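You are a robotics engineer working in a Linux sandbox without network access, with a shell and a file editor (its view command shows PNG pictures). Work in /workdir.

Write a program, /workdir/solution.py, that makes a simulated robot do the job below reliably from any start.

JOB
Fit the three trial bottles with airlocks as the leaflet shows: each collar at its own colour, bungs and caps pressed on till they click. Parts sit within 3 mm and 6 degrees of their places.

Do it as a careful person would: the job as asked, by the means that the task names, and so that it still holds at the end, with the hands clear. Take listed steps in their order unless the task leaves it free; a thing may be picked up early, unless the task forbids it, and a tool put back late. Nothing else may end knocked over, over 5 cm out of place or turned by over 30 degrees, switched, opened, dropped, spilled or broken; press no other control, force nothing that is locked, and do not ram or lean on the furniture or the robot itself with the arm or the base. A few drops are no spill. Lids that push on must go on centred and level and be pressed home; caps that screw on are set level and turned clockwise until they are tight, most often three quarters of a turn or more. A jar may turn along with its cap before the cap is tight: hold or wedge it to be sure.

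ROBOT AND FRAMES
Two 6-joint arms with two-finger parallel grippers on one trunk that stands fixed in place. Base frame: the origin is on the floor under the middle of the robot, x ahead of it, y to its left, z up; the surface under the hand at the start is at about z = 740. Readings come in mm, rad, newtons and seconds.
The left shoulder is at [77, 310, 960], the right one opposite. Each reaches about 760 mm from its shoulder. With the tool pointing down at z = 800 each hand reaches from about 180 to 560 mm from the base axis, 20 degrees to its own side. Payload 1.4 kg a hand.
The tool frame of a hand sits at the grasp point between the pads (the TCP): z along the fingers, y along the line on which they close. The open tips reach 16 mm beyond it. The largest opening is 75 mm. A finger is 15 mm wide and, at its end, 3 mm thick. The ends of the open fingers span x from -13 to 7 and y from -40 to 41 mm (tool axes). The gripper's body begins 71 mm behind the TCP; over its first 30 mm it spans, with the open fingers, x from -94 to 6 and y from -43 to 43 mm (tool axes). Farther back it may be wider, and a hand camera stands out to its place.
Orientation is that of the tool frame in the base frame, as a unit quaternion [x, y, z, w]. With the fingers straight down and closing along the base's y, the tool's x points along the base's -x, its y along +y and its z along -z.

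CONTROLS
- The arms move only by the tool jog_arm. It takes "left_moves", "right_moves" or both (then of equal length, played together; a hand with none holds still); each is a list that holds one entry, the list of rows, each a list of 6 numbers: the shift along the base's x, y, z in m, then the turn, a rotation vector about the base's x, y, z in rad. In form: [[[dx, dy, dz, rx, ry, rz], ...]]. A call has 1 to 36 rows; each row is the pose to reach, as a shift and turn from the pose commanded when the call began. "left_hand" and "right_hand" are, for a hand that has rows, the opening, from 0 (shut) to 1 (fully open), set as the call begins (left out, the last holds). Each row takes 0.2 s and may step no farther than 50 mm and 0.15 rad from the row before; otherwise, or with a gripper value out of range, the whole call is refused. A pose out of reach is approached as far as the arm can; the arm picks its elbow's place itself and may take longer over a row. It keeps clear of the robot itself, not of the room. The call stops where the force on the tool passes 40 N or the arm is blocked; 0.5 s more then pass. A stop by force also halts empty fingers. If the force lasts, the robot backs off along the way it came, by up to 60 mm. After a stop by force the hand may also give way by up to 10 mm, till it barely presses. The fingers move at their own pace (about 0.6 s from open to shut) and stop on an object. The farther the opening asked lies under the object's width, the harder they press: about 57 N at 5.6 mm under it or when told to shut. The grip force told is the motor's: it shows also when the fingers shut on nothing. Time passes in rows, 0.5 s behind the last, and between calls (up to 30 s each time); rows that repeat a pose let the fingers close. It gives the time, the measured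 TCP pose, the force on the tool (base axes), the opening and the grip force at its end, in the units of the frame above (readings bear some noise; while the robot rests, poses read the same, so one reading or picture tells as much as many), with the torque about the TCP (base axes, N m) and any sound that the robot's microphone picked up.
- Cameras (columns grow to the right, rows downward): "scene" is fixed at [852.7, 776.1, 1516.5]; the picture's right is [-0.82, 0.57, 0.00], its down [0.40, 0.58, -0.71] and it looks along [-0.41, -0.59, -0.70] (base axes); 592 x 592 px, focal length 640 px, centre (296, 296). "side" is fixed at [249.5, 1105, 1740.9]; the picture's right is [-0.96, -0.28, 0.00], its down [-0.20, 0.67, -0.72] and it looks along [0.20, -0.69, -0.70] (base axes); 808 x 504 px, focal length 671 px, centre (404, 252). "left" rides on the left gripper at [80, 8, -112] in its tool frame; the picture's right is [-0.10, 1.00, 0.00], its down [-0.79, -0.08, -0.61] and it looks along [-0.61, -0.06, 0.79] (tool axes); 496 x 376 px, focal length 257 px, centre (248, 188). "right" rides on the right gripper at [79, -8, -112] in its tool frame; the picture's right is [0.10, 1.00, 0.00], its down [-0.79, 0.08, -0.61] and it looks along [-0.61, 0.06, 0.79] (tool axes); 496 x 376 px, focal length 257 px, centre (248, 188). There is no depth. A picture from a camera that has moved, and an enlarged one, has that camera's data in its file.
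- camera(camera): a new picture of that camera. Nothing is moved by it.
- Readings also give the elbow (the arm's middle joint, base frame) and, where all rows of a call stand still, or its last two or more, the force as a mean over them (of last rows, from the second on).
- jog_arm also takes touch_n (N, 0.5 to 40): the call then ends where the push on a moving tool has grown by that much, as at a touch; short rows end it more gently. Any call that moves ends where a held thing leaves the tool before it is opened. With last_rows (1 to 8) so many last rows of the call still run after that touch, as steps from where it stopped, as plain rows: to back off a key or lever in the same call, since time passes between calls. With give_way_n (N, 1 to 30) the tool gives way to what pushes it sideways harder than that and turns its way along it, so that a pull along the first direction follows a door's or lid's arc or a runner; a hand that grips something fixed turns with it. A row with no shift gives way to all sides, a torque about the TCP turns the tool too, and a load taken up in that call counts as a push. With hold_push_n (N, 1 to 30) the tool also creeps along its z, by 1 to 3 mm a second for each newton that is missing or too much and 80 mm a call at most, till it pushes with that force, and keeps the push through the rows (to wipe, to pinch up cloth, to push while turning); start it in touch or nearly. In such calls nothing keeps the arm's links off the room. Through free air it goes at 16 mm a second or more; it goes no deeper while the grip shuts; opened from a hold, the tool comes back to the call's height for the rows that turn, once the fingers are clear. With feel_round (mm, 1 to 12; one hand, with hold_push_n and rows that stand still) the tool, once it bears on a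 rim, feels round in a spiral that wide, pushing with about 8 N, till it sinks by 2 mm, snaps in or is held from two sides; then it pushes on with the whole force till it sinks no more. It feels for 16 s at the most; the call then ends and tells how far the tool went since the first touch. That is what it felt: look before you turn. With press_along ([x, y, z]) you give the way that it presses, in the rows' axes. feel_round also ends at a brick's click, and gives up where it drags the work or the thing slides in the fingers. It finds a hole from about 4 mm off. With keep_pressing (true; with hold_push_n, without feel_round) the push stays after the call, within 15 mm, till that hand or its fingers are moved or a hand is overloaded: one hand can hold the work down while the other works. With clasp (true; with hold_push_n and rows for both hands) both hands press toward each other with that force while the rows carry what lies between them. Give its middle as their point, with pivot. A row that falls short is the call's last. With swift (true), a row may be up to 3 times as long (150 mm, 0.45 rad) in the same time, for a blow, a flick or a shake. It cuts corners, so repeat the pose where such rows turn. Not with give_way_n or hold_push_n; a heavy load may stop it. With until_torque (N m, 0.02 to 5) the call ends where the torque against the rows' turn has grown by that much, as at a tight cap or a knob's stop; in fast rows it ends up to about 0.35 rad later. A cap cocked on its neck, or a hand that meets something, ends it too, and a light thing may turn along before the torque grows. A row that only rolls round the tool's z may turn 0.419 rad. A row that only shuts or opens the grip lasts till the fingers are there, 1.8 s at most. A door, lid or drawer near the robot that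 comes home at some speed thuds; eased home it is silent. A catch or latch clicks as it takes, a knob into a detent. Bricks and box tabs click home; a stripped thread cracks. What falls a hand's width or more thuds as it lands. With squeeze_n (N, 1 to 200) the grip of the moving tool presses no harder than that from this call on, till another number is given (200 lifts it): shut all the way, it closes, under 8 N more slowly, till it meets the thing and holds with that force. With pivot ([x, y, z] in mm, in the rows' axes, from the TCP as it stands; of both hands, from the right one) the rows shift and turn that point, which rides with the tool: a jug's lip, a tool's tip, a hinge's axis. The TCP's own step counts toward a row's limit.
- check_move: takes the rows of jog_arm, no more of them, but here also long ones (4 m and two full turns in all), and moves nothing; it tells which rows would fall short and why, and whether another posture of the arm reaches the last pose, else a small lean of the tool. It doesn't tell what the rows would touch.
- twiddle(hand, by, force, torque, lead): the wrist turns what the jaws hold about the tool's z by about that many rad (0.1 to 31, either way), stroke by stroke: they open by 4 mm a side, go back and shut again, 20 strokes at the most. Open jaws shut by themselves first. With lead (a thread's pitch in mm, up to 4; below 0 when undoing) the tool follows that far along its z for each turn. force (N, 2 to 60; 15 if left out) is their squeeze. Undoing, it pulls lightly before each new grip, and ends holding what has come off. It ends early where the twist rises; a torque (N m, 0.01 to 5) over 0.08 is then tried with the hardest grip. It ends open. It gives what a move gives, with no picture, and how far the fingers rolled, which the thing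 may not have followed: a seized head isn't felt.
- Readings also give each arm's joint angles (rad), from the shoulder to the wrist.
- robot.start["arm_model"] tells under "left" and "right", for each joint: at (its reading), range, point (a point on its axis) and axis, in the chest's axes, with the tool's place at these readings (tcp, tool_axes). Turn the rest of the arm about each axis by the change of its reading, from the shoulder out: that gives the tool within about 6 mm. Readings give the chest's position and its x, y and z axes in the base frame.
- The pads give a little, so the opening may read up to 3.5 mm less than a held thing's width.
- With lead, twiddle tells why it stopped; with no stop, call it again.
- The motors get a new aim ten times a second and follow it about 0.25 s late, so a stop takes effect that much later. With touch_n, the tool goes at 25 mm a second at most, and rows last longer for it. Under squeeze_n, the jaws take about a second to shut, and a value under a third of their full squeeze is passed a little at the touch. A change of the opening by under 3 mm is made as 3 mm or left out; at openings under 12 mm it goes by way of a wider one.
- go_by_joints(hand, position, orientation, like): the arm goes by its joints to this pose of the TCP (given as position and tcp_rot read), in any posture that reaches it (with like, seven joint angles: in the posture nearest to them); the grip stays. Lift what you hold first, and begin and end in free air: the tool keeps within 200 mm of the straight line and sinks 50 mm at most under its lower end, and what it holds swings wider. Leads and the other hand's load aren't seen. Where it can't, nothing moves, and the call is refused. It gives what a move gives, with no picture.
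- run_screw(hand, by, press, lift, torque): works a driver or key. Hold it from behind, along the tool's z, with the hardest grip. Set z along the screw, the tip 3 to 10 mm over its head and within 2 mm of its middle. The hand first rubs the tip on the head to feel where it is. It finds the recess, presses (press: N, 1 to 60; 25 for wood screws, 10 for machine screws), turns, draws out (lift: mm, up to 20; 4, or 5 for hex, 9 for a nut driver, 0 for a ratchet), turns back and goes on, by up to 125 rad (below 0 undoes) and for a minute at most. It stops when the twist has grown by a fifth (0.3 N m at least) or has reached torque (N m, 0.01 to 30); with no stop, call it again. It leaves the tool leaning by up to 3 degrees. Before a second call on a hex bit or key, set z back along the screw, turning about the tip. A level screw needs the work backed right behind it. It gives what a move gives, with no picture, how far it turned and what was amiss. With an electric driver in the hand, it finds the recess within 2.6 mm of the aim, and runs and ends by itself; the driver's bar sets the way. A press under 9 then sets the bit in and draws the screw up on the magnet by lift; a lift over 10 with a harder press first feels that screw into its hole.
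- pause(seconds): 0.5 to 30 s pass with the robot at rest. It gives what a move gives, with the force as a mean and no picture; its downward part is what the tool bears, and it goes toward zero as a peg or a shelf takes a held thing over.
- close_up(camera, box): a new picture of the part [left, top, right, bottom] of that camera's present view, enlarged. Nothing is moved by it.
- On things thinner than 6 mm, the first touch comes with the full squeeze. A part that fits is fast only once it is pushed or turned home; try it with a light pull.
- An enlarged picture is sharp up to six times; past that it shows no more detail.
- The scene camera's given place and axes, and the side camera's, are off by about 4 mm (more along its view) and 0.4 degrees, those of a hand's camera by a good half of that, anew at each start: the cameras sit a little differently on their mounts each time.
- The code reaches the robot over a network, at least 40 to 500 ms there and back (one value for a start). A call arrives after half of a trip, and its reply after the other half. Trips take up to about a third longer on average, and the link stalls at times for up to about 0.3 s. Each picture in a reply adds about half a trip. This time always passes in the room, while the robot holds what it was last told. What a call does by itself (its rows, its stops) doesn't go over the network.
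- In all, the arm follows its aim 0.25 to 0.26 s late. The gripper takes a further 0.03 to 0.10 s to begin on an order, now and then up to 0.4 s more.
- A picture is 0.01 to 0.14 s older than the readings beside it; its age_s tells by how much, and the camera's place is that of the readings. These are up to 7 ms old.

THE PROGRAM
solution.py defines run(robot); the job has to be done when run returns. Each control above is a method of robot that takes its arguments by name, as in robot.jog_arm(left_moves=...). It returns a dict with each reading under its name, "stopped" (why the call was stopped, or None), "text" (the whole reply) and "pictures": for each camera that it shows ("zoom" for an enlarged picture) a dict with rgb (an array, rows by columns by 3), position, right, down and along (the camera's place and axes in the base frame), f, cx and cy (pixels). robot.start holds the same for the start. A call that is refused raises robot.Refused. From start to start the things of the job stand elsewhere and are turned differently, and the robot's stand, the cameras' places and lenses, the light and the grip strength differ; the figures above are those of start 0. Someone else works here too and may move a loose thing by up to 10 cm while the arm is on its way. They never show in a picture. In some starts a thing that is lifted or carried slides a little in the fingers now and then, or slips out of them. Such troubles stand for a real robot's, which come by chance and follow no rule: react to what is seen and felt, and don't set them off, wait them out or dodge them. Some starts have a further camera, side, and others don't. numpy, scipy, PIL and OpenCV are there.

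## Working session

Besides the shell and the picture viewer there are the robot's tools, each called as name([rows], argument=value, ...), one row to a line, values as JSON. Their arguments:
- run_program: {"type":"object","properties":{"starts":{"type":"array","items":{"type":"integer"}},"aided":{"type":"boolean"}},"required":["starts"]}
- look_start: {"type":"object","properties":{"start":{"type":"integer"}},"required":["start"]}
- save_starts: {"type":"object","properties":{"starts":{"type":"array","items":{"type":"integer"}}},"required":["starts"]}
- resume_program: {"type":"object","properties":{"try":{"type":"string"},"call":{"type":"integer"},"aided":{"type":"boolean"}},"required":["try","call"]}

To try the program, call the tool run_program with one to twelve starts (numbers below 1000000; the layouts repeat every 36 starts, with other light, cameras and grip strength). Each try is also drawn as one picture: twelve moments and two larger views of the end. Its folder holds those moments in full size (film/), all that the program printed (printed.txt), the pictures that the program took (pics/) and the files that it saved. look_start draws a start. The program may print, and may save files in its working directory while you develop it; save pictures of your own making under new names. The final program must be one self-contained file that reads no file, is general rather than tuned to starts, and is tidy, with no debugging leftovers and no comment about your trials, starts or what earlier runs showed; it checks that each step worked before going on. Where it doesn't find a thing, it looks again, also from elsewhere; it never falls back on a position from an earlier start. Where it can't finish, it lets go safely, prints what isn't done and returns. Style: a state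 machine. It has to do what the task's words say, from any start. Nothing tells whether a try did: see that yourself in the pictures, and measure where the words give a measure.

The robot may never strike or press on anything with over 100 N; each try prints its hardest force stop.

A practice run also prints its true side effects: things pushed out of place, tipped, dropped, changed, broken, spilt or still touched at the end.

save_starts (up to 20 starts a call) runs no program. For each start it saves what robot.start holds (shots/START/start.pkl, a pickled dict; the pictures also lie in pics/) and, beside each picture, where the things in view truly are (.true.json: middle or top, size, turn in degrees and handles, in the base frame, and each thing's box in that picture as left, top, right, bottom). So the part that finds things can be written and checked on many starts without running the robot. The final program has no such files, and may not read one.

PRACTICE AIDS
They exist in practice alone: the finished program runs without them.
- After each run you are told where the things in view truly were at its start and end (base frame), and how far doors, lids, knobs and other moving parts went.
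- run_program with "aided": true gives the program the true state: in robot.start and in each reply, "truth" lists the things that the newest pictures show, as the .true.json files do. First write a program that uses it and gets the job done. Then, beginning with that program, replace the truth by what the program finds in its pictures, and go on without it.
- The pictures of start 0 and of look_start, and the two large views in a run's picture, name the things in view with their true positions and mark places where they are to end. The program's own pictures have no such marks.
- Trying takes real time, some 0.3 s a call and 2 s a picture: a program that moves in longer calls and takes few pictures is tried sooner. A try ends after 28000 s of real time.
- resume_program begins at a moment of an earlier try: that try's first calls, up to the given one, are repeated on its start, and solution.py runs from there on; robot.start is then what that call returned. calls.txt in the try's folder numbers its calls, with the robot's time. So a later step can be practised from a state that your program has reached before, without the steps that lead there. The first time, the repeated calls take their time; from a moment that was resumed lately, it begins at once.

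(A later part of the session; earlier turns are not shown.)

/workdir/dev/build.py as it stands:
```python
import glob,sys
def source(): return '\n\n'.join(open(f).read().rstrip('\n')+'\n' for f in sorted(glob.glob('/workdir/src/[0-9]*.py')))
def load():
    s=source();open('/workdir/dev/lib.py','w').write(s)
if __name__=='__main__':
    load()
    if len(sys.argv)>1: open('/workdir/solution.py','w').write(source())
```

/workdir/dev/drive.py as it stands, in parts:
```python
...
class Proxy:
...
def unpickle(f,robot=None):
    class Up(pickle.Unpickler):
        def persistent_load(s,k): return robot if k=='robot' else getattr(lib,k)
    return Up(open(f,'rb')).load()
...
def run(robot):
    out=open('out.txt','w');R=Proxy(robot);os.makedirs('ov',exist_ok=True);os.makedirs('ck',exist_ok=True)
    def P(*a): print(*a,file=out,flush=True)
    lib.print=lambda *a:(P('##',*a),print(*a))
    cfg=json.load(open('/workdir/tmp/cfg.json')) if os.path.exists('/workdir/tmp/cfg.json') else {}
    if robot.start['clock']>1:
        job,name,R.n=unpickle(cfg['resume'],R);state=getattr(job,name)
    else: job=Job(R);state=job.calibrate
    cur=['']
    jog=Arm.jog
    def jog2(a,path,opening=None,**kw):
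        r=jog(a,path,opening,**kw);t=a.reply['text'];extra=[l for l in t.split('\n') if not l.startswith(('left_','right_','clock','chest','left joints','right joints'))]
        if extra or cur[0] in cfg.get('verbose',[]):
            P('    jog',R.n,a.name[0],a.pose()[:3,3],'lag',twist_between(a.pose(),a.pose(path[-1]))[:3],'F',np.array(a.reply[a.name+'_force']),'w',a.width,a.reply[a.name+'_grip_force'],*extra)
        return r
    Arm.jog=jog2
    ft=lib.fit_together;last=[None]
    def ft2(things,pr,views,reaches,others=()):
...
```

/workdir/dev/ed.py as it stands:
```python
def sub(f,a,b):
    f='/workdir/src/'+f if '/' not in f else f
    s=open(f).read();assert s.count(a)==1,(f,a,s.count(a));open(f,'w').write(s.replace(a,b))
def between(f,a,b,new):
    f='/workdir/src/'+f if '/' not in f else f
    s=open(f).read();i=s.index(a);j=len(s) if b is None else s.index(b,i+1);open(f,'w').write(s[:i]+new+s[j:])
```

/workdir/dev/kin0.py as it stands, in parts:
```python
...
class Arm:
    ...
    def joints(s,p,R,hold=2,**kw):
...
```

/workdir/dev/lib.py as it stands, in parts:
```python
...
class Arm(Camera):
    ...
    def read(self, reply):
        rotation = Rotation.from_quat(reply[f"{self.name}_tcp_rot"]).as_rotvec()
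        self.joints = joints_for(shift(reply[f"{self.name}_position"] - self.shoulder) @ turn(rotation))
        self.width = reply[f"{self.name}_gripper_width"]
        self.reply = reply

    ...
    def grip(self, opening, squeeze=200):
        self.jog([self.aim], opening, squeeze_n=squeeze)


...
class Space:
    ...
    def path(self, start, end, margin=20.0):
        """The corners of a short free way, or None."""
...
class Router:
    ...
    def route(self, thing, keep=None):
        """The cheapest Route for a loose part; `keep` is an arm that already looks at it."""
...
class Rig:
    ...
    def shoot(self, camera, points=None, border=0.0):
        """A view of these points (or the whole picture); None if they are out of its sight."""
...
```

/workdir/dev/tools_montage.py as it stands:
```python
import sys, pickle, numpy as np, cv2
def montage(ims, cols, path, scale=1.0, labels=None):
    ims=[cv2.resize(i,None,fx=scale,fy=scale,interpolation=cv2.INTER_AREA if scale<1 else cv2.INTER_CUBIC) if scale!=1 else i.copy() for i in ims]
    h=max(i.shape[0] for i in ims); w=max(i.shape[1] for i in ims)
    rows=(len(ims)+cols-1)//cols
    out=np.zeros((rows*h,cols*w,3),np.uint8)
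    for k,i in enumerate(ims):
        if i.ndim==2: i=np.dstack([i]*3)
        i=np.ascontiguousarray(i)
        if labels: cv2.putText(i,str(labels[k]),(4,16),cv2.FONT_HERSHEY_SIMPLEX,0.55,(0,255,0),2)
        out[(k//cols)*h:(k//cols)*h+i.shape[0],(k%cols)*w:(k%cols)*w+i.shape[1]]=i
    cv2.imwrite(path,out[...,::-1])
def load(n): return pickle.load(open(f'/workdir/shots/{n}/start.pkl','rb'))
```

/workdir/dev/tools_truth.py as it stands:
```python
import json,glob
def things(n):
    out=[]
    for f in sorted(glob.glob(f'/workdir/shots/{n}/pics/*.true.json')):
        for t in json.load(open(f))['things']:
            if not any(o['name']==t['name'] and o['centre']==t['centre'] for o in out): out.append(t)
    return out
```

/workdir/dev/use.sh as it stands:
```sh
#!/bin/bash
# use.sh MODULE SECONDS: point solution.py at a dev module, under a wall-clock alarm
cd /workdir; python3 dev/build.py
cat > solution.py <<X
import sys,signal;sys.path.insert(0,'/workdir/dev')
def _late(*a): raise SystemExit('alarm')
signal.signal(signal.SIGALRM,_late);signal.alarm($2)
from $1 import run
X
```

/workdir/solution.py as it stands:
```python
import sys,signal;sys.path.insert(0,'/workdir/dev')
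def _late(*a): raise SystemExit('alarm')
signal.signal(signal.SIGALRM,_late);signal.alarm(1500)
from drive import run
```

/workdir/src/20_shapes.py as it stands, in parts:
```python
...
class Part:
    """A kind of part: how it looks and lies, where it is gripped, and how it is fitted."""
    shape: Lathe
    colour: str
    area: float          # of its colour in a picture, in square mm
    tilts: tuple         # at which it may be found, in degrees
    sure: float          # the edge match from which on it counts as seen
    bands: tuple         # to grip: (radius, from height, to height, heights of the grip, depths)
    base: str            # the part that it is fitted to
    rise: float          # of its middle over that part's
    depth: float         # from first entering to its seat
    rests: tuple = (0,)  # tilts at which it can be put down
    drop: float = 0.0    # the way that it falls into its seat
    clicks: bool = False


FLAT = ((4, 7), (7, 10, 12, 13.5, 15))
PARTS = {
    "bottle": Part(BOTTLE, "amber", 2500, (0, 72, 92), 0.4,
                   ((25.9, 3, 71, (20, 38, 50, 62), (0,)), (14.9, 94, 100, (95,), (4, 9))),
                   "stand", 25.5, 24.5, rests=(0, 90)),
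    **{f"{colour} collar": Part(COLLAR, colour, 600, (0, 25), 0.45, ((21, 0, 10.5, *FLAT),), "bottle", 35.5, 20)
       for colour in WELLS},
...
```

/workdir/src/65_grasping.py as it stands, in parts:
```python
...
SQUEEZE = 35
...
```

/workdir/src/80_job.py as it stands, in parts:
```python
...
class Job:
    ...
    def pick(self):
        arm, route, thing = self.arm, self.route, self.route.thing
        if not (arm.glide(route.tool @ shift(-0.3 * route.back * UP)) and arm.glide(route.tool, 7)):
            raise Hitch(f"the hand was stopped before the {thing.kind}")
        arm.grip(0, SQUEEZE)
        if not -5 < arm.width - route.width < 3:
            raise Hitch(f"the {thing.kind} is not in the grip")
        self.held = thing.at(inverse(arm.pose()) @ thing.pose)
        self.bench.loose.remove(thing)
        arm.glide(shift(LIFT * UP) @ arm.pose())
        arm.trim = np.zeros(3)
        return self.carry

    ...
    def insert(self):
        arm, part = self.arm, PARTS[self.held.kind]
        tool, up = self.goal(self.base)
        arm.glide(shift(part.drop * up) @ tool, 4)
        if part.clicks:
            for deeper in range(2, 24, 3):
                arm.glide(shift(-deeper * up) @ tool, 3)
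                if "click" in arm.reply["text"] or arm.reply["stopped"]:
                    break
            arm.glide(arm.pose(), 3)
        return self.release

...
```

```bash
cd /workdir; cat src/65_grasping.py src/70_rig.py; ls runs/017_start7 runs/017_start7/ov | head -80
```

```text
SPINS = turn(UP, np.arange(24) * np.pi / 12)
GRIP_SLANTS = np.array([0, 12, 24, 36, 45, 54, 65, 78, 90, 105, 118, 130, 140, 148]) * DEG
FINGER_ROOM, RELEASE_ROOM, LIFT, HOVER, REGRIP_COST = 5.5, 4.0, 45.0, 16.0, 9.0
SQUEEZE = 35
SUPPORTS = ("table", "board")


@dataclass
class Grips:
    """Ways to hold a part: the tool's poses in its frame, the widths gripped, how far the tool
    has to back off to be well clear of it, and a cost for holding it poorly."""
    tools: np.ndarray
    widths: np.ndarray
    backs: np.ndarray
    costs: np.ndarray

    def __getitem__(self, index):
        return Grips(self.tools[index], self.widths[index], self.backs[index], self.costs[index])


def backing(shape, tool):
    return 50 - apply(inverse(tool), shape.corners)[:, 2].min()


@cache
def grips_for(kind):
    """Pinches across a part's axis at all slants to it, and for short parts from end to end."""
    part, found = PARTS[kind], []
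    slants, middle = np.r_[GRIP_SLANTS, -GRIP_SLANTS[1:]], part.shape.height / 2
    for radius, low, high, heights, depths in part.bands:
        axis = (np.arange(low, high, 0.5)[:, None] - middle) * UP
        fingers = FINGER_BALLS + [0, radius, 0, 0]
        balls = np.vstack([fingers, HAND_BALLS + [0, 0, 0, 8], CAMERA_BALL + [0, 0, 0, 8]])
        for slant, height, depth in itertools.product(slants, heights, depths):
            tool = shift((height - middle) * UP) @ turn(EY, np.pi + slant) @ shift(-depth * UP)
            x, _, z = apply(inverse(tool), axis).T
            contact = 0.5 * ((z < 15.7) & (z > -12) & (x < 5) & (x > 0.83 * z - 19)).sum()
            if contact >= 3.5 and (part.shape.distance(apply(tool, balls[:, :3])) - balls[:, 3]).min() > -0.6:
                cost = 7 * max(1 - contact / 10, 0) + 0.1 * max(depth - 9, 0) + abs(height - middle) / 30
                found.append((tool, 2 * radius, backing(part.shape, tool), cost))
    if 20 < part.shape.height < 66:
        for roll, depth in itertools.product((-0.5, 0.5), (6, 12)):
            tool = turn(EY, np.pi / 2) @ turn(UP, roll * np.pi) @ shift(-depth * UP)
            found.append((tool, part.shape.height, backing(part.shape, tool), 6))
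    return Grips(*map(np.array, zip(*found)))


@dataclass
class Reach:
    """For each grip, the cost of the best tool pose at some site, and that pose."""
    costs: np.ndarray
    tools: np.ndarray


def reach(arm, site, grips, obstacles, room, lift, bases=(), near=None):
    """How well an arm can hold a part at a site, back off from it, and lift it from there.

    The fingers stand `room` off the part. They may come close to the supports and the bases.
    `near` is a posture to keep to.
    """
    tools = site @ SPINS @ grips.tools[:, None]
    tilts = np.arccos(np.clip(-tools[..., 2, 2], -1, 1))
    costs = np.full(tilts.shape, np.inf)
    rows, columns = np.nonzero(tilts < 100 * DEG)
    rows, columns = (index[arm.solve(tools[rows, columns])[1] > 0.02] for index in (rows, columns))
    poses, backs = tools[rows, columns], grips.backs[rows, None] * UP
    joints, limits = arm.solve(np.array([poses, poses @ shift(-0.3 * backs), poses @ shift(-backs),
                                         shift(lift * UP) @ poses]))
    limits = limits.min(0)
    rows, columns, joints, limits = rows[limits > 0.02], columns[limits > 0.02], joints[:, limits > 0.02], limits[limits > 0.02]
    if len(rows):
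        centres, radii = arm.balls(joints, grips.widths[rows] + 2 * room)
        centres, radii = centres[:, :, :-len(UPPER_ARM_BALLS)], radii[:-len(UPPER_ARM_BALLS)]
        radii = radii + np.clip(0.35 * (radii - 2), 0, 7)
        close = [thing for thing in obstacles if thing.kind in SUPPORTS or thing in bases]
        loose = [thing for thing in obstacles if thing.kind in PARTS and thing not in close]
        fixed = [thing for thing in obstacles if thing not in close + loose]
        ground = clearance(centres[0], radii, close, 3.0)
        loose, fixed = (clearance(centres, radii, things, 9.0).min(0) for things in (loose, fixed))
        cost = (2 * (tilts[rows, columns] / (45 * DEG)) ** 2 + 4 * np.maximum(1 - limits / 0.2, 0) ** 2
                + 0.5 * (3 - ground) + 10 * (1 - loose / 9) ** 2 + 12 * (1 - fixed / 9) ** 2
                + abs(joints[0, :, 5]) * 0.3 + (0 if near is None else travel(near, joints[2]) / 60))
        costs[rows, columns] = np.where((ground > 0.7) & (fixed > 0.5) & (loose > -8), cost, np.inf)
    best = np.arange(len(costs)), costs.argmin(1)
    return Reach(costs[best], tools[best])


def reach_seat(arm, bench, job, grips):
    """How well an arm can fit a part with each grip, and watch it go in."""
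    part, base = PARTS[job[0]], bench.base(*job)
    site = bench.seat(*job) @ shift(part.drop * UP)
    beneath = [thing for (_, colour), thing in bench.fitted.items() if colour == job[1]]
    obstacles = [thing for thing in bench.obstacles() if not (part.drop and thing is base)]
    found = reach(arm, site, grips, obstacles, RELEASE_ROOM, part.depth - part.drop + HOVER + 15, beneath + [base])
    slants = np.arccos(np.clip(-grips.tools[:, 2, 2], -1, 1))
    hidden = unit(apply(grips.tools, arm.mount[:3, 3]))[:, 2] > np.cos(21 * DEG)
    found.costs += 4 * hidden + (3 if part.clicks else 0.5) * (slants / (45 * DEG)) ** 2
    found.costs[abs(grips.tools[:, 2, 1]) > 0.5] = np.inf
    if job[0] in ("body", "bell"):
        tips = apply(grips.tools, [(-7, 0, 16), (6.5, 0, 16), (-22, 0, -2), (6.5, 0, -12)])[..., 2].min(1)
        found.costs[tips + part.shape.height / 2 < part.depth - part.drop + 1] = np.inf
    return found


def rest_sites(bench, thing):
    """Poses in which a part could be put down to be gripped anew, with a cost for each."""
    others = [other for other in bench.things() if other is not thing and other.kind != "board"]
    for spot, tilt in itertools.product(bench.free_spots(thing), PARTS[thing.kind].rests):
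        for heading in np.arange(8 if tilt else 1) * np.pi / 4:
            there = resting(thing.kind, spot, heading, tilt * DEG)
            gap = clearance(there.corners, 0, others, 20.0)
            if gap > 9:
                yield there.pose, (20 - gap) / 4 + 3 * (tilt > 0) + 10 * (tilt > 0 and thing.kind == "cap")


@dataclass
class Route:
    """The first leg of a part's way: who takes it how, and to which seat or else which rest."""
    cost: float
    thing: Thing
    arm: Arm
    width: float
    back: float
    tool: np.ndarray
    job: tuple = None
    rest: np.ndarray = None


class Router:
    """Finds the cheapest way to a seat for parts of one kind, by way of rests if that pays."""

    def __init__(self, arms, bench, kind):
        self.arms, self.bench, self.grips = arms, bench, grips_for(kind)
        self.jobs = [job for job in bench.due() if job[0] == kind]
        self.seats = np.array([[reach_seat(arm, bench, job, self.grips).costs for arm in arms]
                               for job in self.jobs])
        self.rests = None

    def survey_rests(self, thing):
        """The rests, and the cost of going on by each of them for each arm and grip."""
        obstacles = [other for other in self.bench.obstacles() if other is not thing]
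        sites = list(rest_sites(self.bench, thing))
        there = np.array([[reach(arm, site, self.grips, obstacles, FINGER_ROOM, LIFT).costs for arm in self.arms]
                          for site, _ in sites]).reshape(-1, *self.seats.shape[1:])
        onward, extras = self.seats.min(0), REGRIP_COST + np.array([cost for _, cost in sites])
        for _ in range(2):
            remaining = (there + self.grips.costs + onward).min((1, 2), initial=np.inf)
            by_rest = 0.5 * there + (extras + remaining)[:, None, None]
            onward = np.minimum(onward, by_rest.min(0, initial=np.inf))
        self.rests = [site for site, _ in sites], by_rest

    def route(self, thing, keep=None):
        """The cheapest Route for a loose part; `keep` is an arm that already looks at it."""
        obstacles = [other for other in self.bench.obstacles() if other is not thing]
        tilt = angle_between(thing.axis, UP)
        site = leaning(thing.place, np.arctan2(thing.axis[1], thing.axis[0]), tilt)
        if tilt < 4 * DEG:
            site = site @ turn(UP, -np.arctan2(thing.axis[1], thing.axis[0]))
        picks = [reach(arm, site, self.grips, obstacles, FINGER_ROOM, LIFT, near=arm.joints if arm is keep else None)
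                 for arm in self.arms]
        costs = np.array([pick.costs + 5 * (keep not in (None, arm)) for pick, arm in zip(picks, self.arms)])
        costs = costs + self.grips.costs
        totals = costs + self.seats
        if totals.min() > costs.min() + REGRIP_COST + self.seats.min() + 4:
            if self.rests is None:
                self.survey_rests(thing)
            totals = np.concatenate([totals, costs + self.rests[1]])
        goal, hand, grip = np.unravel_index(totals.argmin(), totals.shape)
        raised = apply(shift(14 * UP) @ thing.pose, thing.shape.surface(8))
        covered = clearance(raised, 0, [other for other in self.bench.loose if other is not thing]) < -3
        route = Route(totals.min() + 30 * covered, thing, self.arms[hand], self.grips.widths[grip],
                      self.grips.backs[grip], picks[hand].tools[grip])
        if goal < len(self.jobs):
            route.job = self.jobs[goal]
        else:
            route.rest = self.rests[0][goal - len(self.jobs)]
        return route
# ---------------------------------------------------------------------------------------------
# The two arms and the scene camera, working together
# ---------------------------------------------------------------------------------------------

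class Hitch(Exception):
    """A step did not work."""


class Rig:
    """Moves the arms about among the things on the bench, and takes pictures of them."""

    def __init__(self, robot, bench):
        self.bench = bench
        self.arms = [Arm(robot, "left"), Arm(robot, "right")]
        self.scene = Camera(robot, "scene")

    def other(self, arm):
        return self.arms[arm is self.arms[0]]

    def space(self, arm, held=None, opening=None, without=()):
        obstacles = [thing for thing in self.bench.obstacles() if thing not in without]
        return Space(arm, obstacles + [self.other(arm).bulk()], opening or arm.width, held)

    def move(self, arm, joints, held=None, margin=20.0):
        """Take an arm to these joint angles by a free way."""
        for _ in range(2):
            way = self.space(arm, held).path(arm.joints, joints, margin)
            if way is None:
                raise Hitch(f"the {arm.name} arm has no free way")
            if arm.go(way):
                return
        raise Hitch(f"the {arm.name} arm was stopped on its way")

    def park(self, arm):
        home = np.array([arm.side * 1.0, -0.2, 1.75, 1.2, 0, 0])
        if travel(arm.joints, home) > 30:
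            self.move(arm, home)

    def shoot(self, camera, points=None, border=0.0):
        """A view of these points (or the whole picture); None if they are out of its sight."""
        window = None if points is None else camera.window(points, border)
        if window is None and points is not None:
            return None
        view = camera.take(window)
        view.doubt = 3.0 if camera is self.scene else 4.5
        view.screens = self.bench.trunk + [arm.bulk() for arm in self.arms if arm is not camera]
        if camera is not self.scene:
            view.screens += camera.fingers()
        return view

    def sight_stand(self, camera, lean):
        """Fit the stand in a new picture, sought afresh if the camera may lean; or (None, None)."""
        stand = self.bench.stand
        view = self.shoot(camera, stand.corners, 15 + 450 * lean)
        if view is None:
            return None, None
        view.doubt = 0.01
        return view, find_stand(view, None if lean else stand, lean)

    def pin_stand(self):
        """Find the stand, in the scene picture or else from a hand, and pin the world to it."""
        tries = [(self.scene, None)] + [(arm, x) for x in (380, 520) for arm in self.arms]
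        for camera, x in tries:
            if x is not None:
                self.face(camera, grid((x - 100, x + 100), (50, 300), [TABLE_TOP]))
            view = self.shoot(camera)
            seen = find_stand(view, None, 0 if x is None else 6 * DEG)
            if seen is not None:
                top = view.on_level(view.project(apply(seen.thing.pose, 15 * UP)), TABLE_TOP + 30)
                heading = np.arctan2(seen.thing.pose[1, 0], seen.thing.pose[0, 0])
                self.bench.stand = seen.thing.at(leaning(top - 15 * UP, heading))
                return
            if x is not None:
                self.park(camera)
        raise Hitch("the stand was not found")

    def calibrate_scene(self):
        view, seen = self.sight_stand(self.scene, 0.0)
        if seen is not None:
            self.scene.learn(view, seen, self.bench.stand)

    def calibrate(self, arm):
        """Learn an arm's errors by looking at the stand from postures far apart."""
        joints, shown, _ = self.space(arm).viewpoints(
            self.bench.stand.corners * [1, 1, 0] + (TABLE_TOP + 32) * UP,
            (250, 330, 410, 500), np.array([10, 25, 40, 52, 62]) * DEG)
        usable, merit = shown >= min(0.5, shown.max()), 8 * shown - travel(arm.joints, joints) / 300
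        nearest = np.full(len(joints), np.inf)
        for _ in range(11):
            chosen = joints[merit.argmax()]
            nearest = np.minimum(nearest, norm((joints - chosen) * [1, 1, 1, 1, 1.3, 0.6]))
            merit = nearest * (usable + 0.01)
            try:
                self.move(arm, chosen)
            except Hitch:
                continue
            if arm.mount is arm.told_mount and not arm.check_mount():
                continue
            known = len(arm.sightings)
            view, seen = self.sight_stand(arm, (6 if known == 0 else 3 if known < 3 else 0) * DEG)
            if seen is not None:
                arm.learn(view, seen, self.bench.stand)
            if len(arm.sightings) >= 7:
                break
        if len(arm.sightings) < 3:
            raise Hitch(f"the {arm.name} hand could not see the stand")

    def face(self, arm, points, distances=(340, 400, 460, 540), slants=(5, 15, 25, 35, 45)):
        """Bring a hand's camera to where it shows these points best, from above if it can."""
        joints, shown, slant = self.space(arm).viewpoints(points, distances, np.array(slants) * DEG)
        if not len(joints):
            raise Hitch(f"the {arm.name} hand has no place to look from")
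        self.move(arm, joints[np.argmax(shown - 0.35 * slant - travel(arm.joints, joints) / 8000)])

    def sweep(self, arm):
        """Pictures of an arm's side of the table, strip by strip."""
        middle, views = 470 if arm.side > 0 else -110, []
        for x in (290, 470, 650):
            tiles = [grid((x - 90, x + 90), (y - 95, y + 95), [TABLE_TOP + 45])
                     for y in middle + np.array([-190, 0, 190])]
            try:
                self.face(arm, np.vstack(tiles))
            except Hitch:
                continue
            views += [self.shoot(arm, tile, 20) for tile in tiles] + [self.shoot(arm)]
        self.park(arm)
        return [view for view in views if view is not None]

    def overview(self):
        """Pictures of the table from the scene camera."""
        views = [self.shoot(self.scene, grid((x - 140, x + 140), (y - 180, y + 180), [TABLE_TOP + 20]))
                 for x in (330, 600) for y in (-160, 190, 540)] + [self.shoot(self.scene)]
        return [view for view in views if view is not None]
runs/017_start7:
calls.txt
ck
data.pkl
film
film.png
out.txt
ov
pics
printed.txt
solution.py

runs/017_start7/ov:
0081_approach_bottle.jpg
0086_carry_bottle.jpg
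0090_align_bottle.jpg
0093_align_bottle.jpg
0096_align_bottle.jpg
0103_approach_bottle.jpg
0108_carry_bottle.jpg
0112_align_bottle.jpg
0115_align_bottle.jpg
0118_align_bottle.jpg
0125_approach_bottle.jpg
0130_carry_bottle.jpg
0134_align_bottle.jpg
0137_align_bottle.jpg
0140_align_bottle.jpg
0147_approach_collar.jpg
0151_approach_collar.jpg
0156_carry_collar.jpg
0160_align_collar.jpg
0163_align_collar.jpg
0166_align_collar.jpg
0169_align_collar.jpg
0177_approach_collar.jpg
0181_approach_collar.jpg
0186_carry_collar.jpg
0190_align_collar.jpg
0193_align_collar.jpg
0200_approach_collar.jpg
0205_carry_collar.jpg
0209_align_collar.jpg
0212_align_collar.jpg
0219_approach_bung.jpg
```

```bash
cd /workdir; ls runs/017_start7/pics | tail -5; ls runs/017_start7/film; tail -5 runs/017_start7/calls.txt; cat dev/util.py
```

```text
242_zoom.png
248_zoom.json
248_zoom.png
249_zoom.json
249_zoom.png
00_0s.png
01_13s.png
02_45s.png
03_73s.png
04_107s.png
05_130s.png
06_173s.png
07_217s.png
08_258s.png
09_305s.png
10_357s.png
11_397s.png
218 390.8 s close_up
219 391.0 s close_up
220 393.5 s jog_arm
221 395.1 s jog_arm
222 396.8 s jog_arm
import sys,json,glob,pickle,numpy as np,cv2
sys.path.insert(0,'/workdir/dev')
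from tools_montage import *
from tools_truth import *
np.set_printoptions(precision=2,suppress=True,linewidth=170)
def loadpic(f):
    c={k:(np.array(v) if isinstance(v,list) else v) for k,v in json.load(open(f[:-4]+'.json')).items()}
    c['rgb']=cv2.imread(f)[...,::-1].copy();return c
def proj(c,X):
    D=np.asarray(X,float)-c['position'];z=D@c['along']
    return np.stack([c['cx']+c['f']*(D@c['right'])/z,c['cy']+c['f']*(D@c['down'])/z],-1)
def rectify(c,o,ex,ey,w,h,s):
    u,v=np.meshgrid((np.arange(int(w*s))+.5)/s-w/2,(np.arange(int(h*s))+.5)/s-h/2)
    P=proj(c,np.array(o)+u[...,None]*ex+v[...,None]*ey)-0.5
    return cv2.remap(c['rgb'],P[...,0].astype('f'),P[...,1].astype('f'),cv2.INTER_CUBIC)
def save(p,im): cv2.imwrite(p,im[...,::-1])
```

View /workdir/runs/017_start7/ov/0219_approach_bung.jpg

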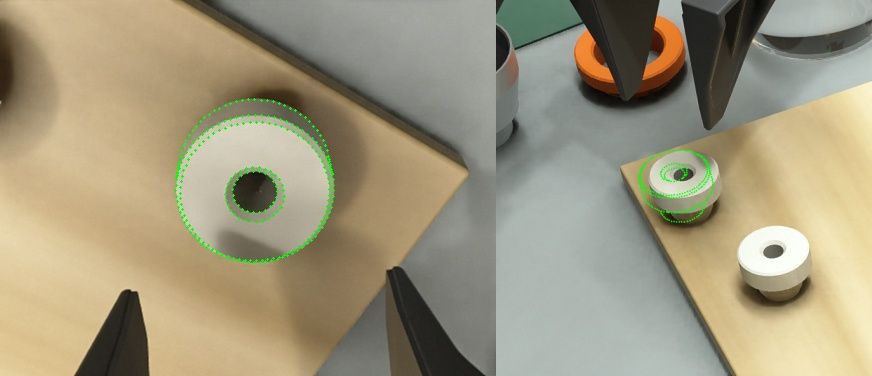

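View /workdir/runs/017_start7/film.png

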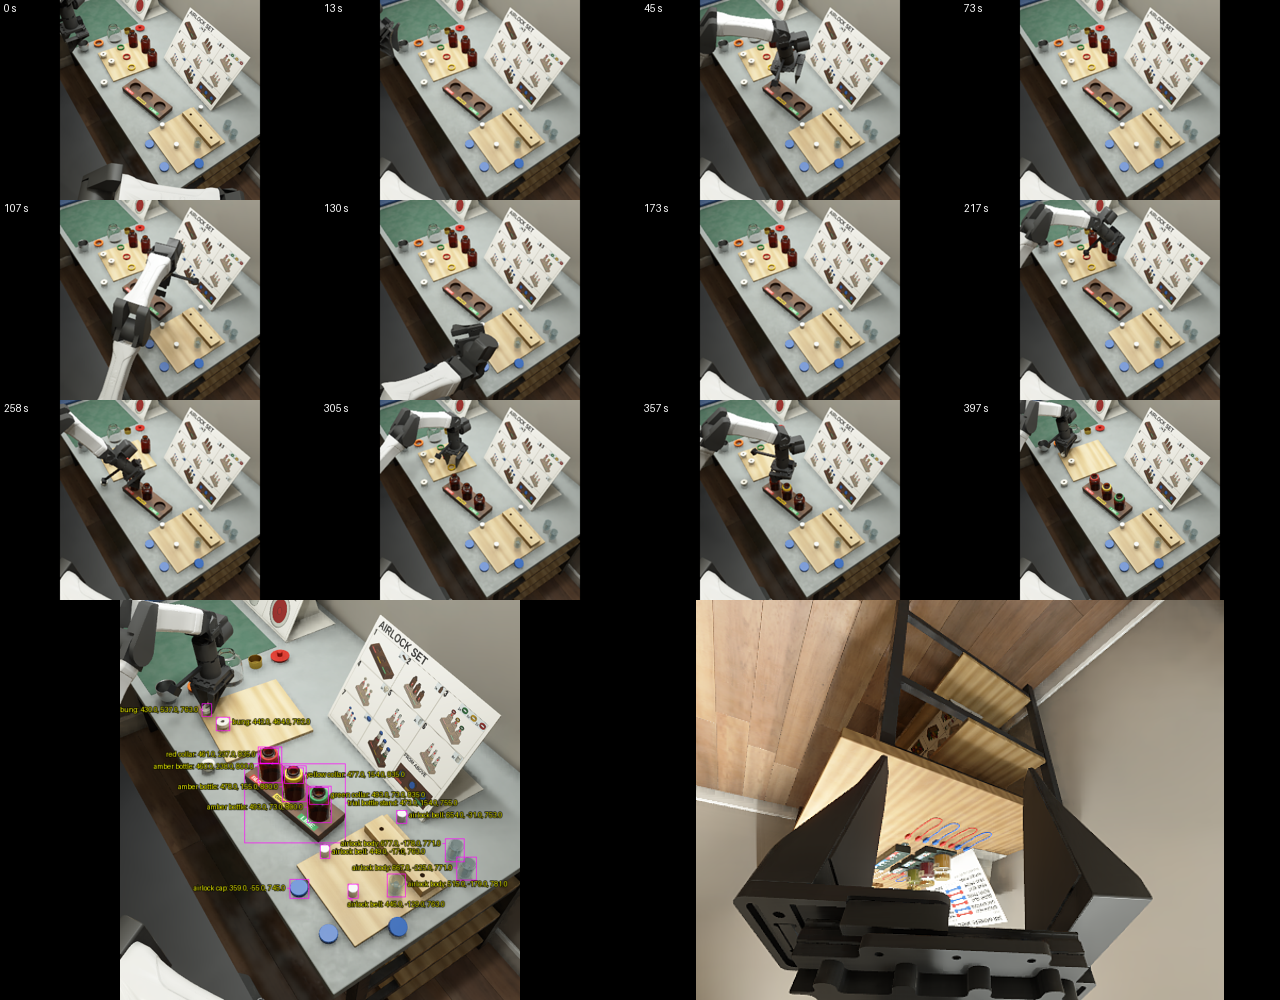

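```bash
cd /workdir; cat > dev/probe1.py <<'E'
from drive import *
def run(robot):
    R=Proxy(robot);job,name,R.n=unpickle('/workdir/runs/017_start7/ck/0215_approach.pkl',R)
    arm=job.arm;rig=job.rig
    arm.read(robot.start);arm.aim=arm.joints
    print(robot.start['text'])
    th=job.route.thing
    def pic(n):
        v=rig.shoot(arm,th.corners,15);w=rig.shoot(rig.scene,th.corners,15)
        cv2.imwrite(n+'.jpg',np.hstack([cv2.resize(x.rgb,None,fx=376/x.rgb.shape[0],fy=376/x.rgb.shape[0]) for x in (v,w)])[...,::-1])
    pic('a')
    for sq in (5,10,20,35,60):
        arm.grip(44);arm.grip(0,sq);print(sq,arm.width,arm.reply['left_grip_force']);pic('sq%d'%sq)
    print(arm.reply['text'])
E
dev/use.sh probe1 300; ls runs/017_start7/ck | tail -3
```

```text
0215_approach.pkl
0215_choose.pkl
0222_recover.pkl
```

resume_program(try="017_start7", call=222)

```text
start 7: the program ran to its end; ended at 411 s after 22 calls; force stops 0; side effects: trial bung0 is still touched; picture: runs/018_start7/film.png
truly, at the start (base frame, mm): trial bottle stand middle [473.0, 154.0, 755.0], turned -78.0 degrees; amber bottle middle [613.0, 531.0, 800.0], turned -95.0 degrees; red collar middle [532.0, 464.0, 755.0], turned -4.0 degrees; airlock body middle [515.0, -179.0, 781.0], turned -145.0 degrees; airlock bell middle [449.0, -17.0, 763.0], turned 164.0 degrees; amber bottle middle [648.0, 450.0, 800.0], turned 104.0 degrees; yellow collar middle [514.0, 377.0, 755.0], turned -95.0 degrees; airlock body middle [667.0, -225.0, 771.0], turned 88.0 degrees; airlock bell middle [445.0, -129.0, 763.0], turned 156.0 degrees; amber bottle middle [623.0, 341.0, 800.0], turned -140.0 degrees; green collar middle [541.0, 551.0, 755.0], turned -126.0 degrees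; airlock body middle [677.0, -178.0, 771.0], turned 177.0 degrees; airlock bell middle [654.0, -31.0, 753.0], turned -172.0 degrees; bung middle [429.0, 536.0, 763.0], turned 90.0 degrees; airlock cap middle [359.0, -55.0, 745.0], turned -34.0 degrees; bung middle [442.0, 464.0, 763.0], turned -95.0 degrees
truly, at the end (base frame, mm): trial bottle stand middle [473.0, 154.0, 755.0], turned -78.0 degrees; amber bottle middle [460.0, 238.0, 800.0], turned -127.0 degrees; red collar middle [461.0, 237.0, 835.0], turned 38.0 degrees; airlock body middle [515.0, -179.0, 781.0], turned -145.0 degrees; airlock bell middle [449.0, -17.0, 763.0], turned 164.0 degrees; amber bottle middle [493.0, 73.0, 800.0], turned 110.0 degrees; yellow collar middle [477.0, 154.0, 835.0], turned 117.0 degrees; airlock body middle [667.0, -225.0, 771.0], turned 88.0 degrees; airlock bell middle [445.0, -129.0, 763.0], turned 156.0 degrees; amber bottle middle [478.0, 155.0, 800.0], turned -158.0 degrees; green collar middle [493.0, 73.0, 835.0], turned -159.0 degrees; airlock body middle [677.0, -178.0, 771.0], turned 177.0 degrees; airlock bell middle [654.0, -31.0, 753.0], turned -172.0 degrees; bung middle [430.0, 538.0, 763.0], turned 90.0 degrees; airlock cap middle [359.0, -55.0, 745.0], turned -34.0 degrees; bung middle [442.0, 464.0, 762.0], turned -95.0 degrees
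clock: 396.8
left_position: [435.2, 534.4, 775.2]
left_tcp_rot: [-0.278, 0.96, -0.018, -0.013]
left_force: [4.0, 2.9, 3.9]
left_mean force: [0.6, -0.3, 2.54]
left_wrist_torque: [0.0, -0.03, -0.01]
left_gripper_width: 25.8
left_grip_force: 30.7
left_joint angles: [-0.569, 1.079, 0.0, 1.018, 1.08, 1.543, -0.003]
left_elbow: [273.0, 436.0, 1085.1]
right_position: [201.8, -517.3, 1044.3]
right_tcp_rot: [0.472, 0.86, -0.09, 0.171]
right_force: [-0.7, -0.4, 0.3]
right_mean force: [-0.06, 0.16, -0.26]
right_wrist_torque: [-0.04, -0.01, 0.0]
right_gripper_width: 75.1
right_grip_force: 0.1
right_joint angles: [-0.997, -0.209, 0.0, 1.759, 1.203, 1.567, 0.009]
right_elbow: [40.8, -271.1, 1218.1]
left joints allow a turn about the tool's z of: [2.094, -2.094]
chest position: [-0.1, -0.1, 960.0]
chest axes: [[1.0, 0.0, 0.0001], [0.0, 1.0, 0.0001], [-0.0001, -0.0001, 1.0]]
5 32.0 5.0
10 31.3 7.1
20 29.2 14.5
35 25.8 30.8
60 22.4 59.2
clock: 410.6
left_position: [433.9, 534.6, 774.2]
left_tcp_rot: [-0.279, 0.96, -0.019, -0.014]
left_force: [5.3, 3.2, 0.9]
left_mean force: [2.34, 1.61, 1.12]
left_wrist_torque: [-0.01, -0.01, -0.01]
left_gripper_width: 22.4
left_grip_force: 59.2
left_joint angles: [-0.571, 1.077, 0.0, 1.025, 1.077, 1.545, -0.003]
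left_elbow: [273.0, 436.0, 1085.1]
right_position: [201.8, -517.2, 1044.3]
right_tcp_rot: [0.473, 0.86, -0.09, 0.171]
right_force: [-0.7, -0.7, -0.1]
right_mean force: [-0.09, 0.19, -0.09]
right_wrist_torque: [-0.04, 0.0, 0.01]
right_gripper_width: 75.1
right_grip_force: 0.0
right_joint angles: [-0.997, -0.209, 0.0, 1.759, 1.203, 1.567, 0.009]
right_elbow: [40.8, -271.1, 1218.1]
left joints allow a turn about the tool's z of: [2.094, -2.094]
chest position: [0.0, -0.0, 960.0]
chest axes: [[1.0, 0.0, 0.0], [0.0, 1.0, 0.0], [0.0, 0.0, 1.0]]
```

```bash
cd /workdir/runs/018_start7; python3 -c "
import cv2,numpy as np
cv2.imwrite('/workdir/tmp/m.jpg',np.vstack([cv2.imread(n+'.jpg') for n in ('sq5','sq35','sq60')]))"
```

```text
(no output)
```

View /workdir/tmp/m.jpg

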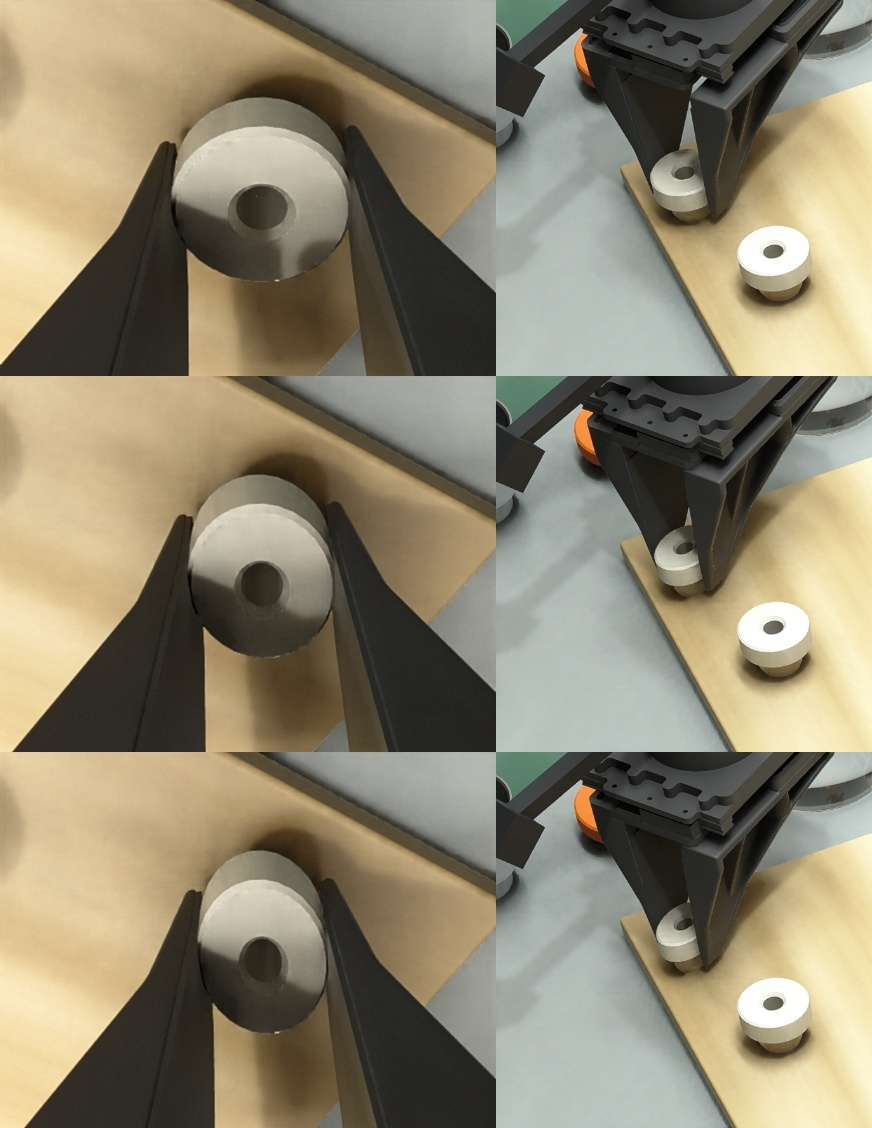

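```bash
cd /workdir/dev; cat > /tmp/e.py <<'E'
from ed import *
sub('20_shapes.py','"stand", 25.5, 24.5, rests=(0, 90)),','"stand", 30, 20, rests=(0, 90), squeeze=30),')
sub('20_shapes.py','''    clicks: bool = False
''','''    clicks: bool = False
    squeeze: float = 10  # in N, for carrying it
''')
sub('80_job.py','arm.grip(0, SQUEEZE)','arm.grip(0, PARTS[thing.kind].squeeze)')
sub('65_grasping.py','SQUEEZE = 35\n','')
sub('80_job.py','''            for deeper in range(2, 24, 3):
''','''            arm.grip(0, 30)
            for deeper in range(2, 24, 3):
''')
sub('./drive.py'.replace('./','/workdir/dev/'),'''        if extra or cur[0]''','''        JL.append((R.n,cur[0],a.name,np.array(path[-1]),a.joints.copy(),np.array(a.reply[a.name+'_force']),np.array(a.reply[a.name+'_wrist_torque']),a.reply.get(a.name+'_mean force'),len(path),a.width));pickle.dump(JL,open('jogs.pkl','wb'))
        if extra or cur[0]''')
sub('/workdir/dev/drive.py',"    cur=['']\n","    cur=[''];JL=[]\n")
E
python3 /tmp/e.py 2>&1 || PYTHONPATH=. python3 /tmp/e.py; cat > /workdir/tmp/cfg.json <<'E'
{"verbose":["pick","align","insert","release"],"resume":"/workdir/runs/017_start7/ck/0215_choose.pkl"}
E
./use.sh drive 1500
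```

```text
Traceback (most recent call last):
  File "/tmp/e.py", line 1, in <module>
    from ed import *
ModuleNotFoundError: No module named 'ed'
```

resume_program(try="017_start7", call=215)

```text
start 7: the program ran to its end; ended at 446 s after 42 calls; force stops 1, the hardest at 42 N; side effects: none; picture: runs/019_start7/film.png
truly, at the start (base frame, mm): trial bottle stand middle [473.0, 154.0, 755.0], turned -78.0 degrees; amber bottle middle [613.0, 531.0, 800.0], turned -95.0 degrees; red collar middle [532.0, 464.0, 755.0], turned -4.0 degrees; airlock body middle [515.0, -179.0, 781.0], turned -145.0 degrees; airlock bell middle [449.0, -17.0, 763.0], turned 164.0 degrees; amber bottle middle [648.0, 450.0, 800.0], turned 104.0 degrees; yellow collar middle [514.0, 377.0, 755.0], turned -95.0 degrees; airlock body middle [667.0, -225.0, 771.0], turned 88.0 degrees; airlock bell middle [445.0, -129.0, 763.0], turned 156.0 degrees; amber bottle middle [623.0, 341.0, 800.0], turned -140.0 degrees; green collar middle [541.0, 551.0, 755.0], turned -126.0 degrees; airlock body middle [677.0, -178.0, 771.0], turned 177.0 degrees; airlock bell middle [654.0, -31.0, 753.0], turned -172.0 degrees; bung middle [429.0, 536.0, 763.0], turned 90.0 degrees; airlock cap middle [359.0, -55.0, 745.0], turned -34.0 degrees; bung middle [442.0, 464.0, 763.0], turned -95.0 degrees
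truly, at the end (base frame, mm): trial bottle stand middle [473.0, 154.0, 755.0], turned -78.0 degrees; amber bottle middle [460.0, 236.0, 800.0], turned -126.0 degrees; red collar middle [459.0, 236.0, 835.0], turned 39.0 degrees; airlock body middle [515.0, -179.0, 781.0], turned -145.0 degrees; airlock bell middle [449.0, -17.0, 763.0], turned 164.0 degrees; amber bottle middle [493.0, 73.0, 800.0], turned 110.0 degrees; yellow collar middle [477.0, 154.0, 835.0], turned 117.0 degrees; airlock body middle [667.0, -225.0, 771.0], turned 88.0 degrees; airlock bell middle [445.0, -129.0, 763.0], turned 156.0 degrees; amber bottle middle [478.0, 155.0, 800.0], turned -158.0 degrees; green collar middle [493.0, 73.0, 835.0], turned -159.0 degrees; airlock body middle [677.0, -178.0, 771.0], turned 177.0 degrees; airlock bell middle [654.0, -31.0, 753.0], turned -172.0 degrees; bung middle [460.0, 236.0, 850.0], turned 133.0 degrees; airlock cap middle [359.0, -55.0, 745.0], turned -34.0 degrees; bung middle [442.0, 464.0, 762.0], turned -95.0 degrees
Hitch: the bung is not in the grip
```

```bash
cd /workdir; cat runs/019_start7/out.txt; ls runs/019_start7/ov
```

```text
choose call 215 t=385 real=0 cpu=1
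    route bung [426.8 533.9 762.1] t0 left cost 0.6 slant 0 tilt 0 back 48 trim [0. 0. 0.] -> ('bung', 'red')
approach call 215 t=385 real=0 cpu=1
    fit 219 bung m0.74/725 d[-0.   0.  -0.   0.1 -0.   0.2]
    route bung [426.8 533.9 762. ] t0 left cost 0.7 slant 0 tilt 0 back 48 trim [ 3.6 -0.1  0.3] -> ('bung', 'red')
pick call 219 t=391 real=4 cpu=2
    jog 220 l [427.7 534.2 787.9] lag [-0.8  1.6 -2.6] F [ 0.8 -0.1  1.5] w 44.5 0.2
    jog 221 l [426.2 533.1 774.4] lag [ 1.2  1.6 -3.8] F [1.3 0.2 1.6] w 44.5 0.1
    jog 222 l [427.  533.7 772.6] lag [ 0.4  1.  -2. ] F [-8.1 -5.1  1.2] w 30.9 7.7
    jog 223 l [427.9 535.1 821.1] lag [ 1.1 -0.8  2.2] F [-1.3 -1.2 -3.2] w 30.9 8.1
carry call 223 t=399 real=9 cpu=2
    fit 224 bung m0.53/277 d[ 3.2  1.3 -2.   4.2 -4.9  0.1]
align call 226 t=404 real=13 cpu=2
    fit 228 bung m0.42/630 d[ 0.3  0.7 -0.8 -4.   1.1 -0.1] bottle m0.49/1217 d[ 1.   1.   2.4  0.9 -0.2  0. ] rel [-1.6  3.3 80.1] 4.9 deg
    jog 229 l [456.7 229.5 886.3] lag [2.6 0.4 0.7] F [ 6.1  0.7 -0.7] w 33.3 14.2
    fit 231 bung m0.71/648 d[-0.9 -2.8  2.9 -2.4  0.1 -0. ] bottle m0.42/1186 d[ 0.4 -0.8  0.5 -0.   0.1 -0. ] rel [ 1.7 -1.9 77.8] 2.2 deg
    jog 232 l [459.1 230.7 882.3] lag [-0.4  1.1 -2.6] F [-4.3  1.3  0.8] w 33.3 14.1
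    fit 234 bung m0.68/588 d[-0.1 -0.2  0.9 -0.3 -0.1 -0. ] bottle m0.45/1204 d[-0.6 -0.7  0.5 -0.2 -0.2 -0. ] rel [ 0.8  1.6 74.3] 0.4 deg
    jog 235 l [457.4 231.4 879.6] lag [ 1.9  0.7 -2.1] F [2.9 0.9 1.3] w 33.3 14.2
    fit 237 bung m0.68/578 d[-0.1 -0.1 -0.1  0.1 -0.   0. ] bottle m0.45/1189 d[ 0.  -0.  -0.5 -0.5  0.  -0. ] rel [ 0.1 -0.2 72. ] 0.5 deg
insert call 237 t=410 real=22 cpu=3
    jog 238 l [457.5 231.1 860.1] lag [ 0.6 -0.9 -3.2] F [-0.2 -0.3  3. ] w 33.3 13.9
    jog 239 l [457.4 231.1 860. ] lag [ 0.7 -0.9 -3.1] F [-0.2  0.7  3.3] w 33.0 27.9
    jog 240 l [457.2 230.6 859.9] lag [ 2.2  2.2 -3.9] F [7.5 1.1 4.6] w 33.0 28.3
    jog 241 l [457.1 231.2 858.9] lag [ 2.1  3.3 -7.6] F [ 1.1  0.9 10.7] w 33.0 27.7
    jog 242 l [457.  230.6 857.5] lag [  2.5   4.2 -11.4] F [ 2.3  2.5 17.8] w 33.0 27.6
    jog 243 l [456.5 230.3 855. ] lag [  3.    5.7 -15.3] F [-1.3  1.7 23.7] w 33.0 27.6
    jog 244 l [454.6 230.4 851.1] lag [  5.9   6.7 -18. ] F [-1.3  2.1 27.5] w 33.0 27.4 heard: snap
    jog 245 l [452.5 230.5 847.5] lag [  8.3   7.3 -19.8] F [ 3.   3.4 32.1] w 33.0 27.3
    jog 246 l [452.5 230.  846.5] lag [  9.7   8.5 -24.1] F [-4.3  4.5 37.8] w 33.0 27.1
    jog 247 l [455.8 229.5 854.5] lag [  5.9  10.3 -38.8] F [ 1.   1.2 15.3] w 33.0 27.1 stops so far: 1, the hardest at 42 N stopped in row 3 (left hand): the force on the tool passed its limit at 42 N (the readings are from after the stop); the commanded pose is now the measured one
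    jog 248 l [455.7 229.3 854.6] lag [ 0.1  0.2 -0.1] F [ 1.2  2.  15.3] w 33.0 27.9 stops so far: 1, the hardest at 42 N
release call 248 t=427 real=48 cpu=3
    jog 249 l [452.5 228.6 854.9] lag [ 3.4  0.9 -0.4] F [ 0.4  1.4 14. ] w 42.2 0.1 stops so far: 1, the hardest at 42 N
    jog 250 l [448.7 230.  902.8] lag [ 3.   0.1 11.7] F [ 1.3 -0.1 -2.7] w 42.2 0.1 stops so far: 1, the hardest at 42 N
choose call 250 t=431 real=53 cpu=3
    route bung [345.2 353.4 752.5] t0 left cost 0.8 slant 11 tilt 12 back 55 trim [0. 0. 0.] -> ('bung', 'yellow')
approach call 250 t=431 real=53 cpu=3
    jog 251 l [449.1 230.3 903.8] lag [ 2.6 -0.3 10.7] F [ 4.4 -0.5 -2.3] w 45.2 0.1 stops so far: 1, the hardest at 42 N
    jog 252 l [328.2 350.7 804.4] lag [ 3.4 -0.6  7. ] F [ 0.7 -0.8  3.8] w 45.2 0.1 stops so far: 1, the hardest at 42 N
    fit 254 bung m0.70/705 d[-0.   0.   0.   0.   0.   0.3]
    route bung [345.2 353.4 752.5] t0 left cost 1.1 slant 11 tilt 11 back 55 trim [ 4.7 -0.4  0.2] -> ('bung', 'yellow')
pick call 254 t=436 real=57 cpu=4
    jog 255 l [341.1 352.2 768.7] lag [ 5.5 -0.3  7.6] F [-4.5 -1.7  2.7] w 45.2 0.1 stops so far: 1, the hardest at 42 N
    jog 256 l [341.7 351.6 756.3] lag [8.3 1.2 3.5] F [-5.3 -0.1 19.6] w 44.9 0.1 stops so far: 1, the hardest at 42 N
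    jog 257 l [341.8 351.5 756.6] lag [8.2 1.3 3.3] F [-1.3 -0.6 17.6] w 43.5 8.8 stops so far: 1, the hardest at 42 N
## Hitch: the bung is not in the grip
recover call 257 t=446 real=62 cpu=4
END fitted 7 hitches 1 real=62 cpu=4
0219_approach_bung.jpg
0224_carry_bung.jpg
0228_align_bung.jpg
0231_align_bung.jpg
0234_align_bung.jpg
0237_align_bung.jpg
0254_approach_bung.jpg
```

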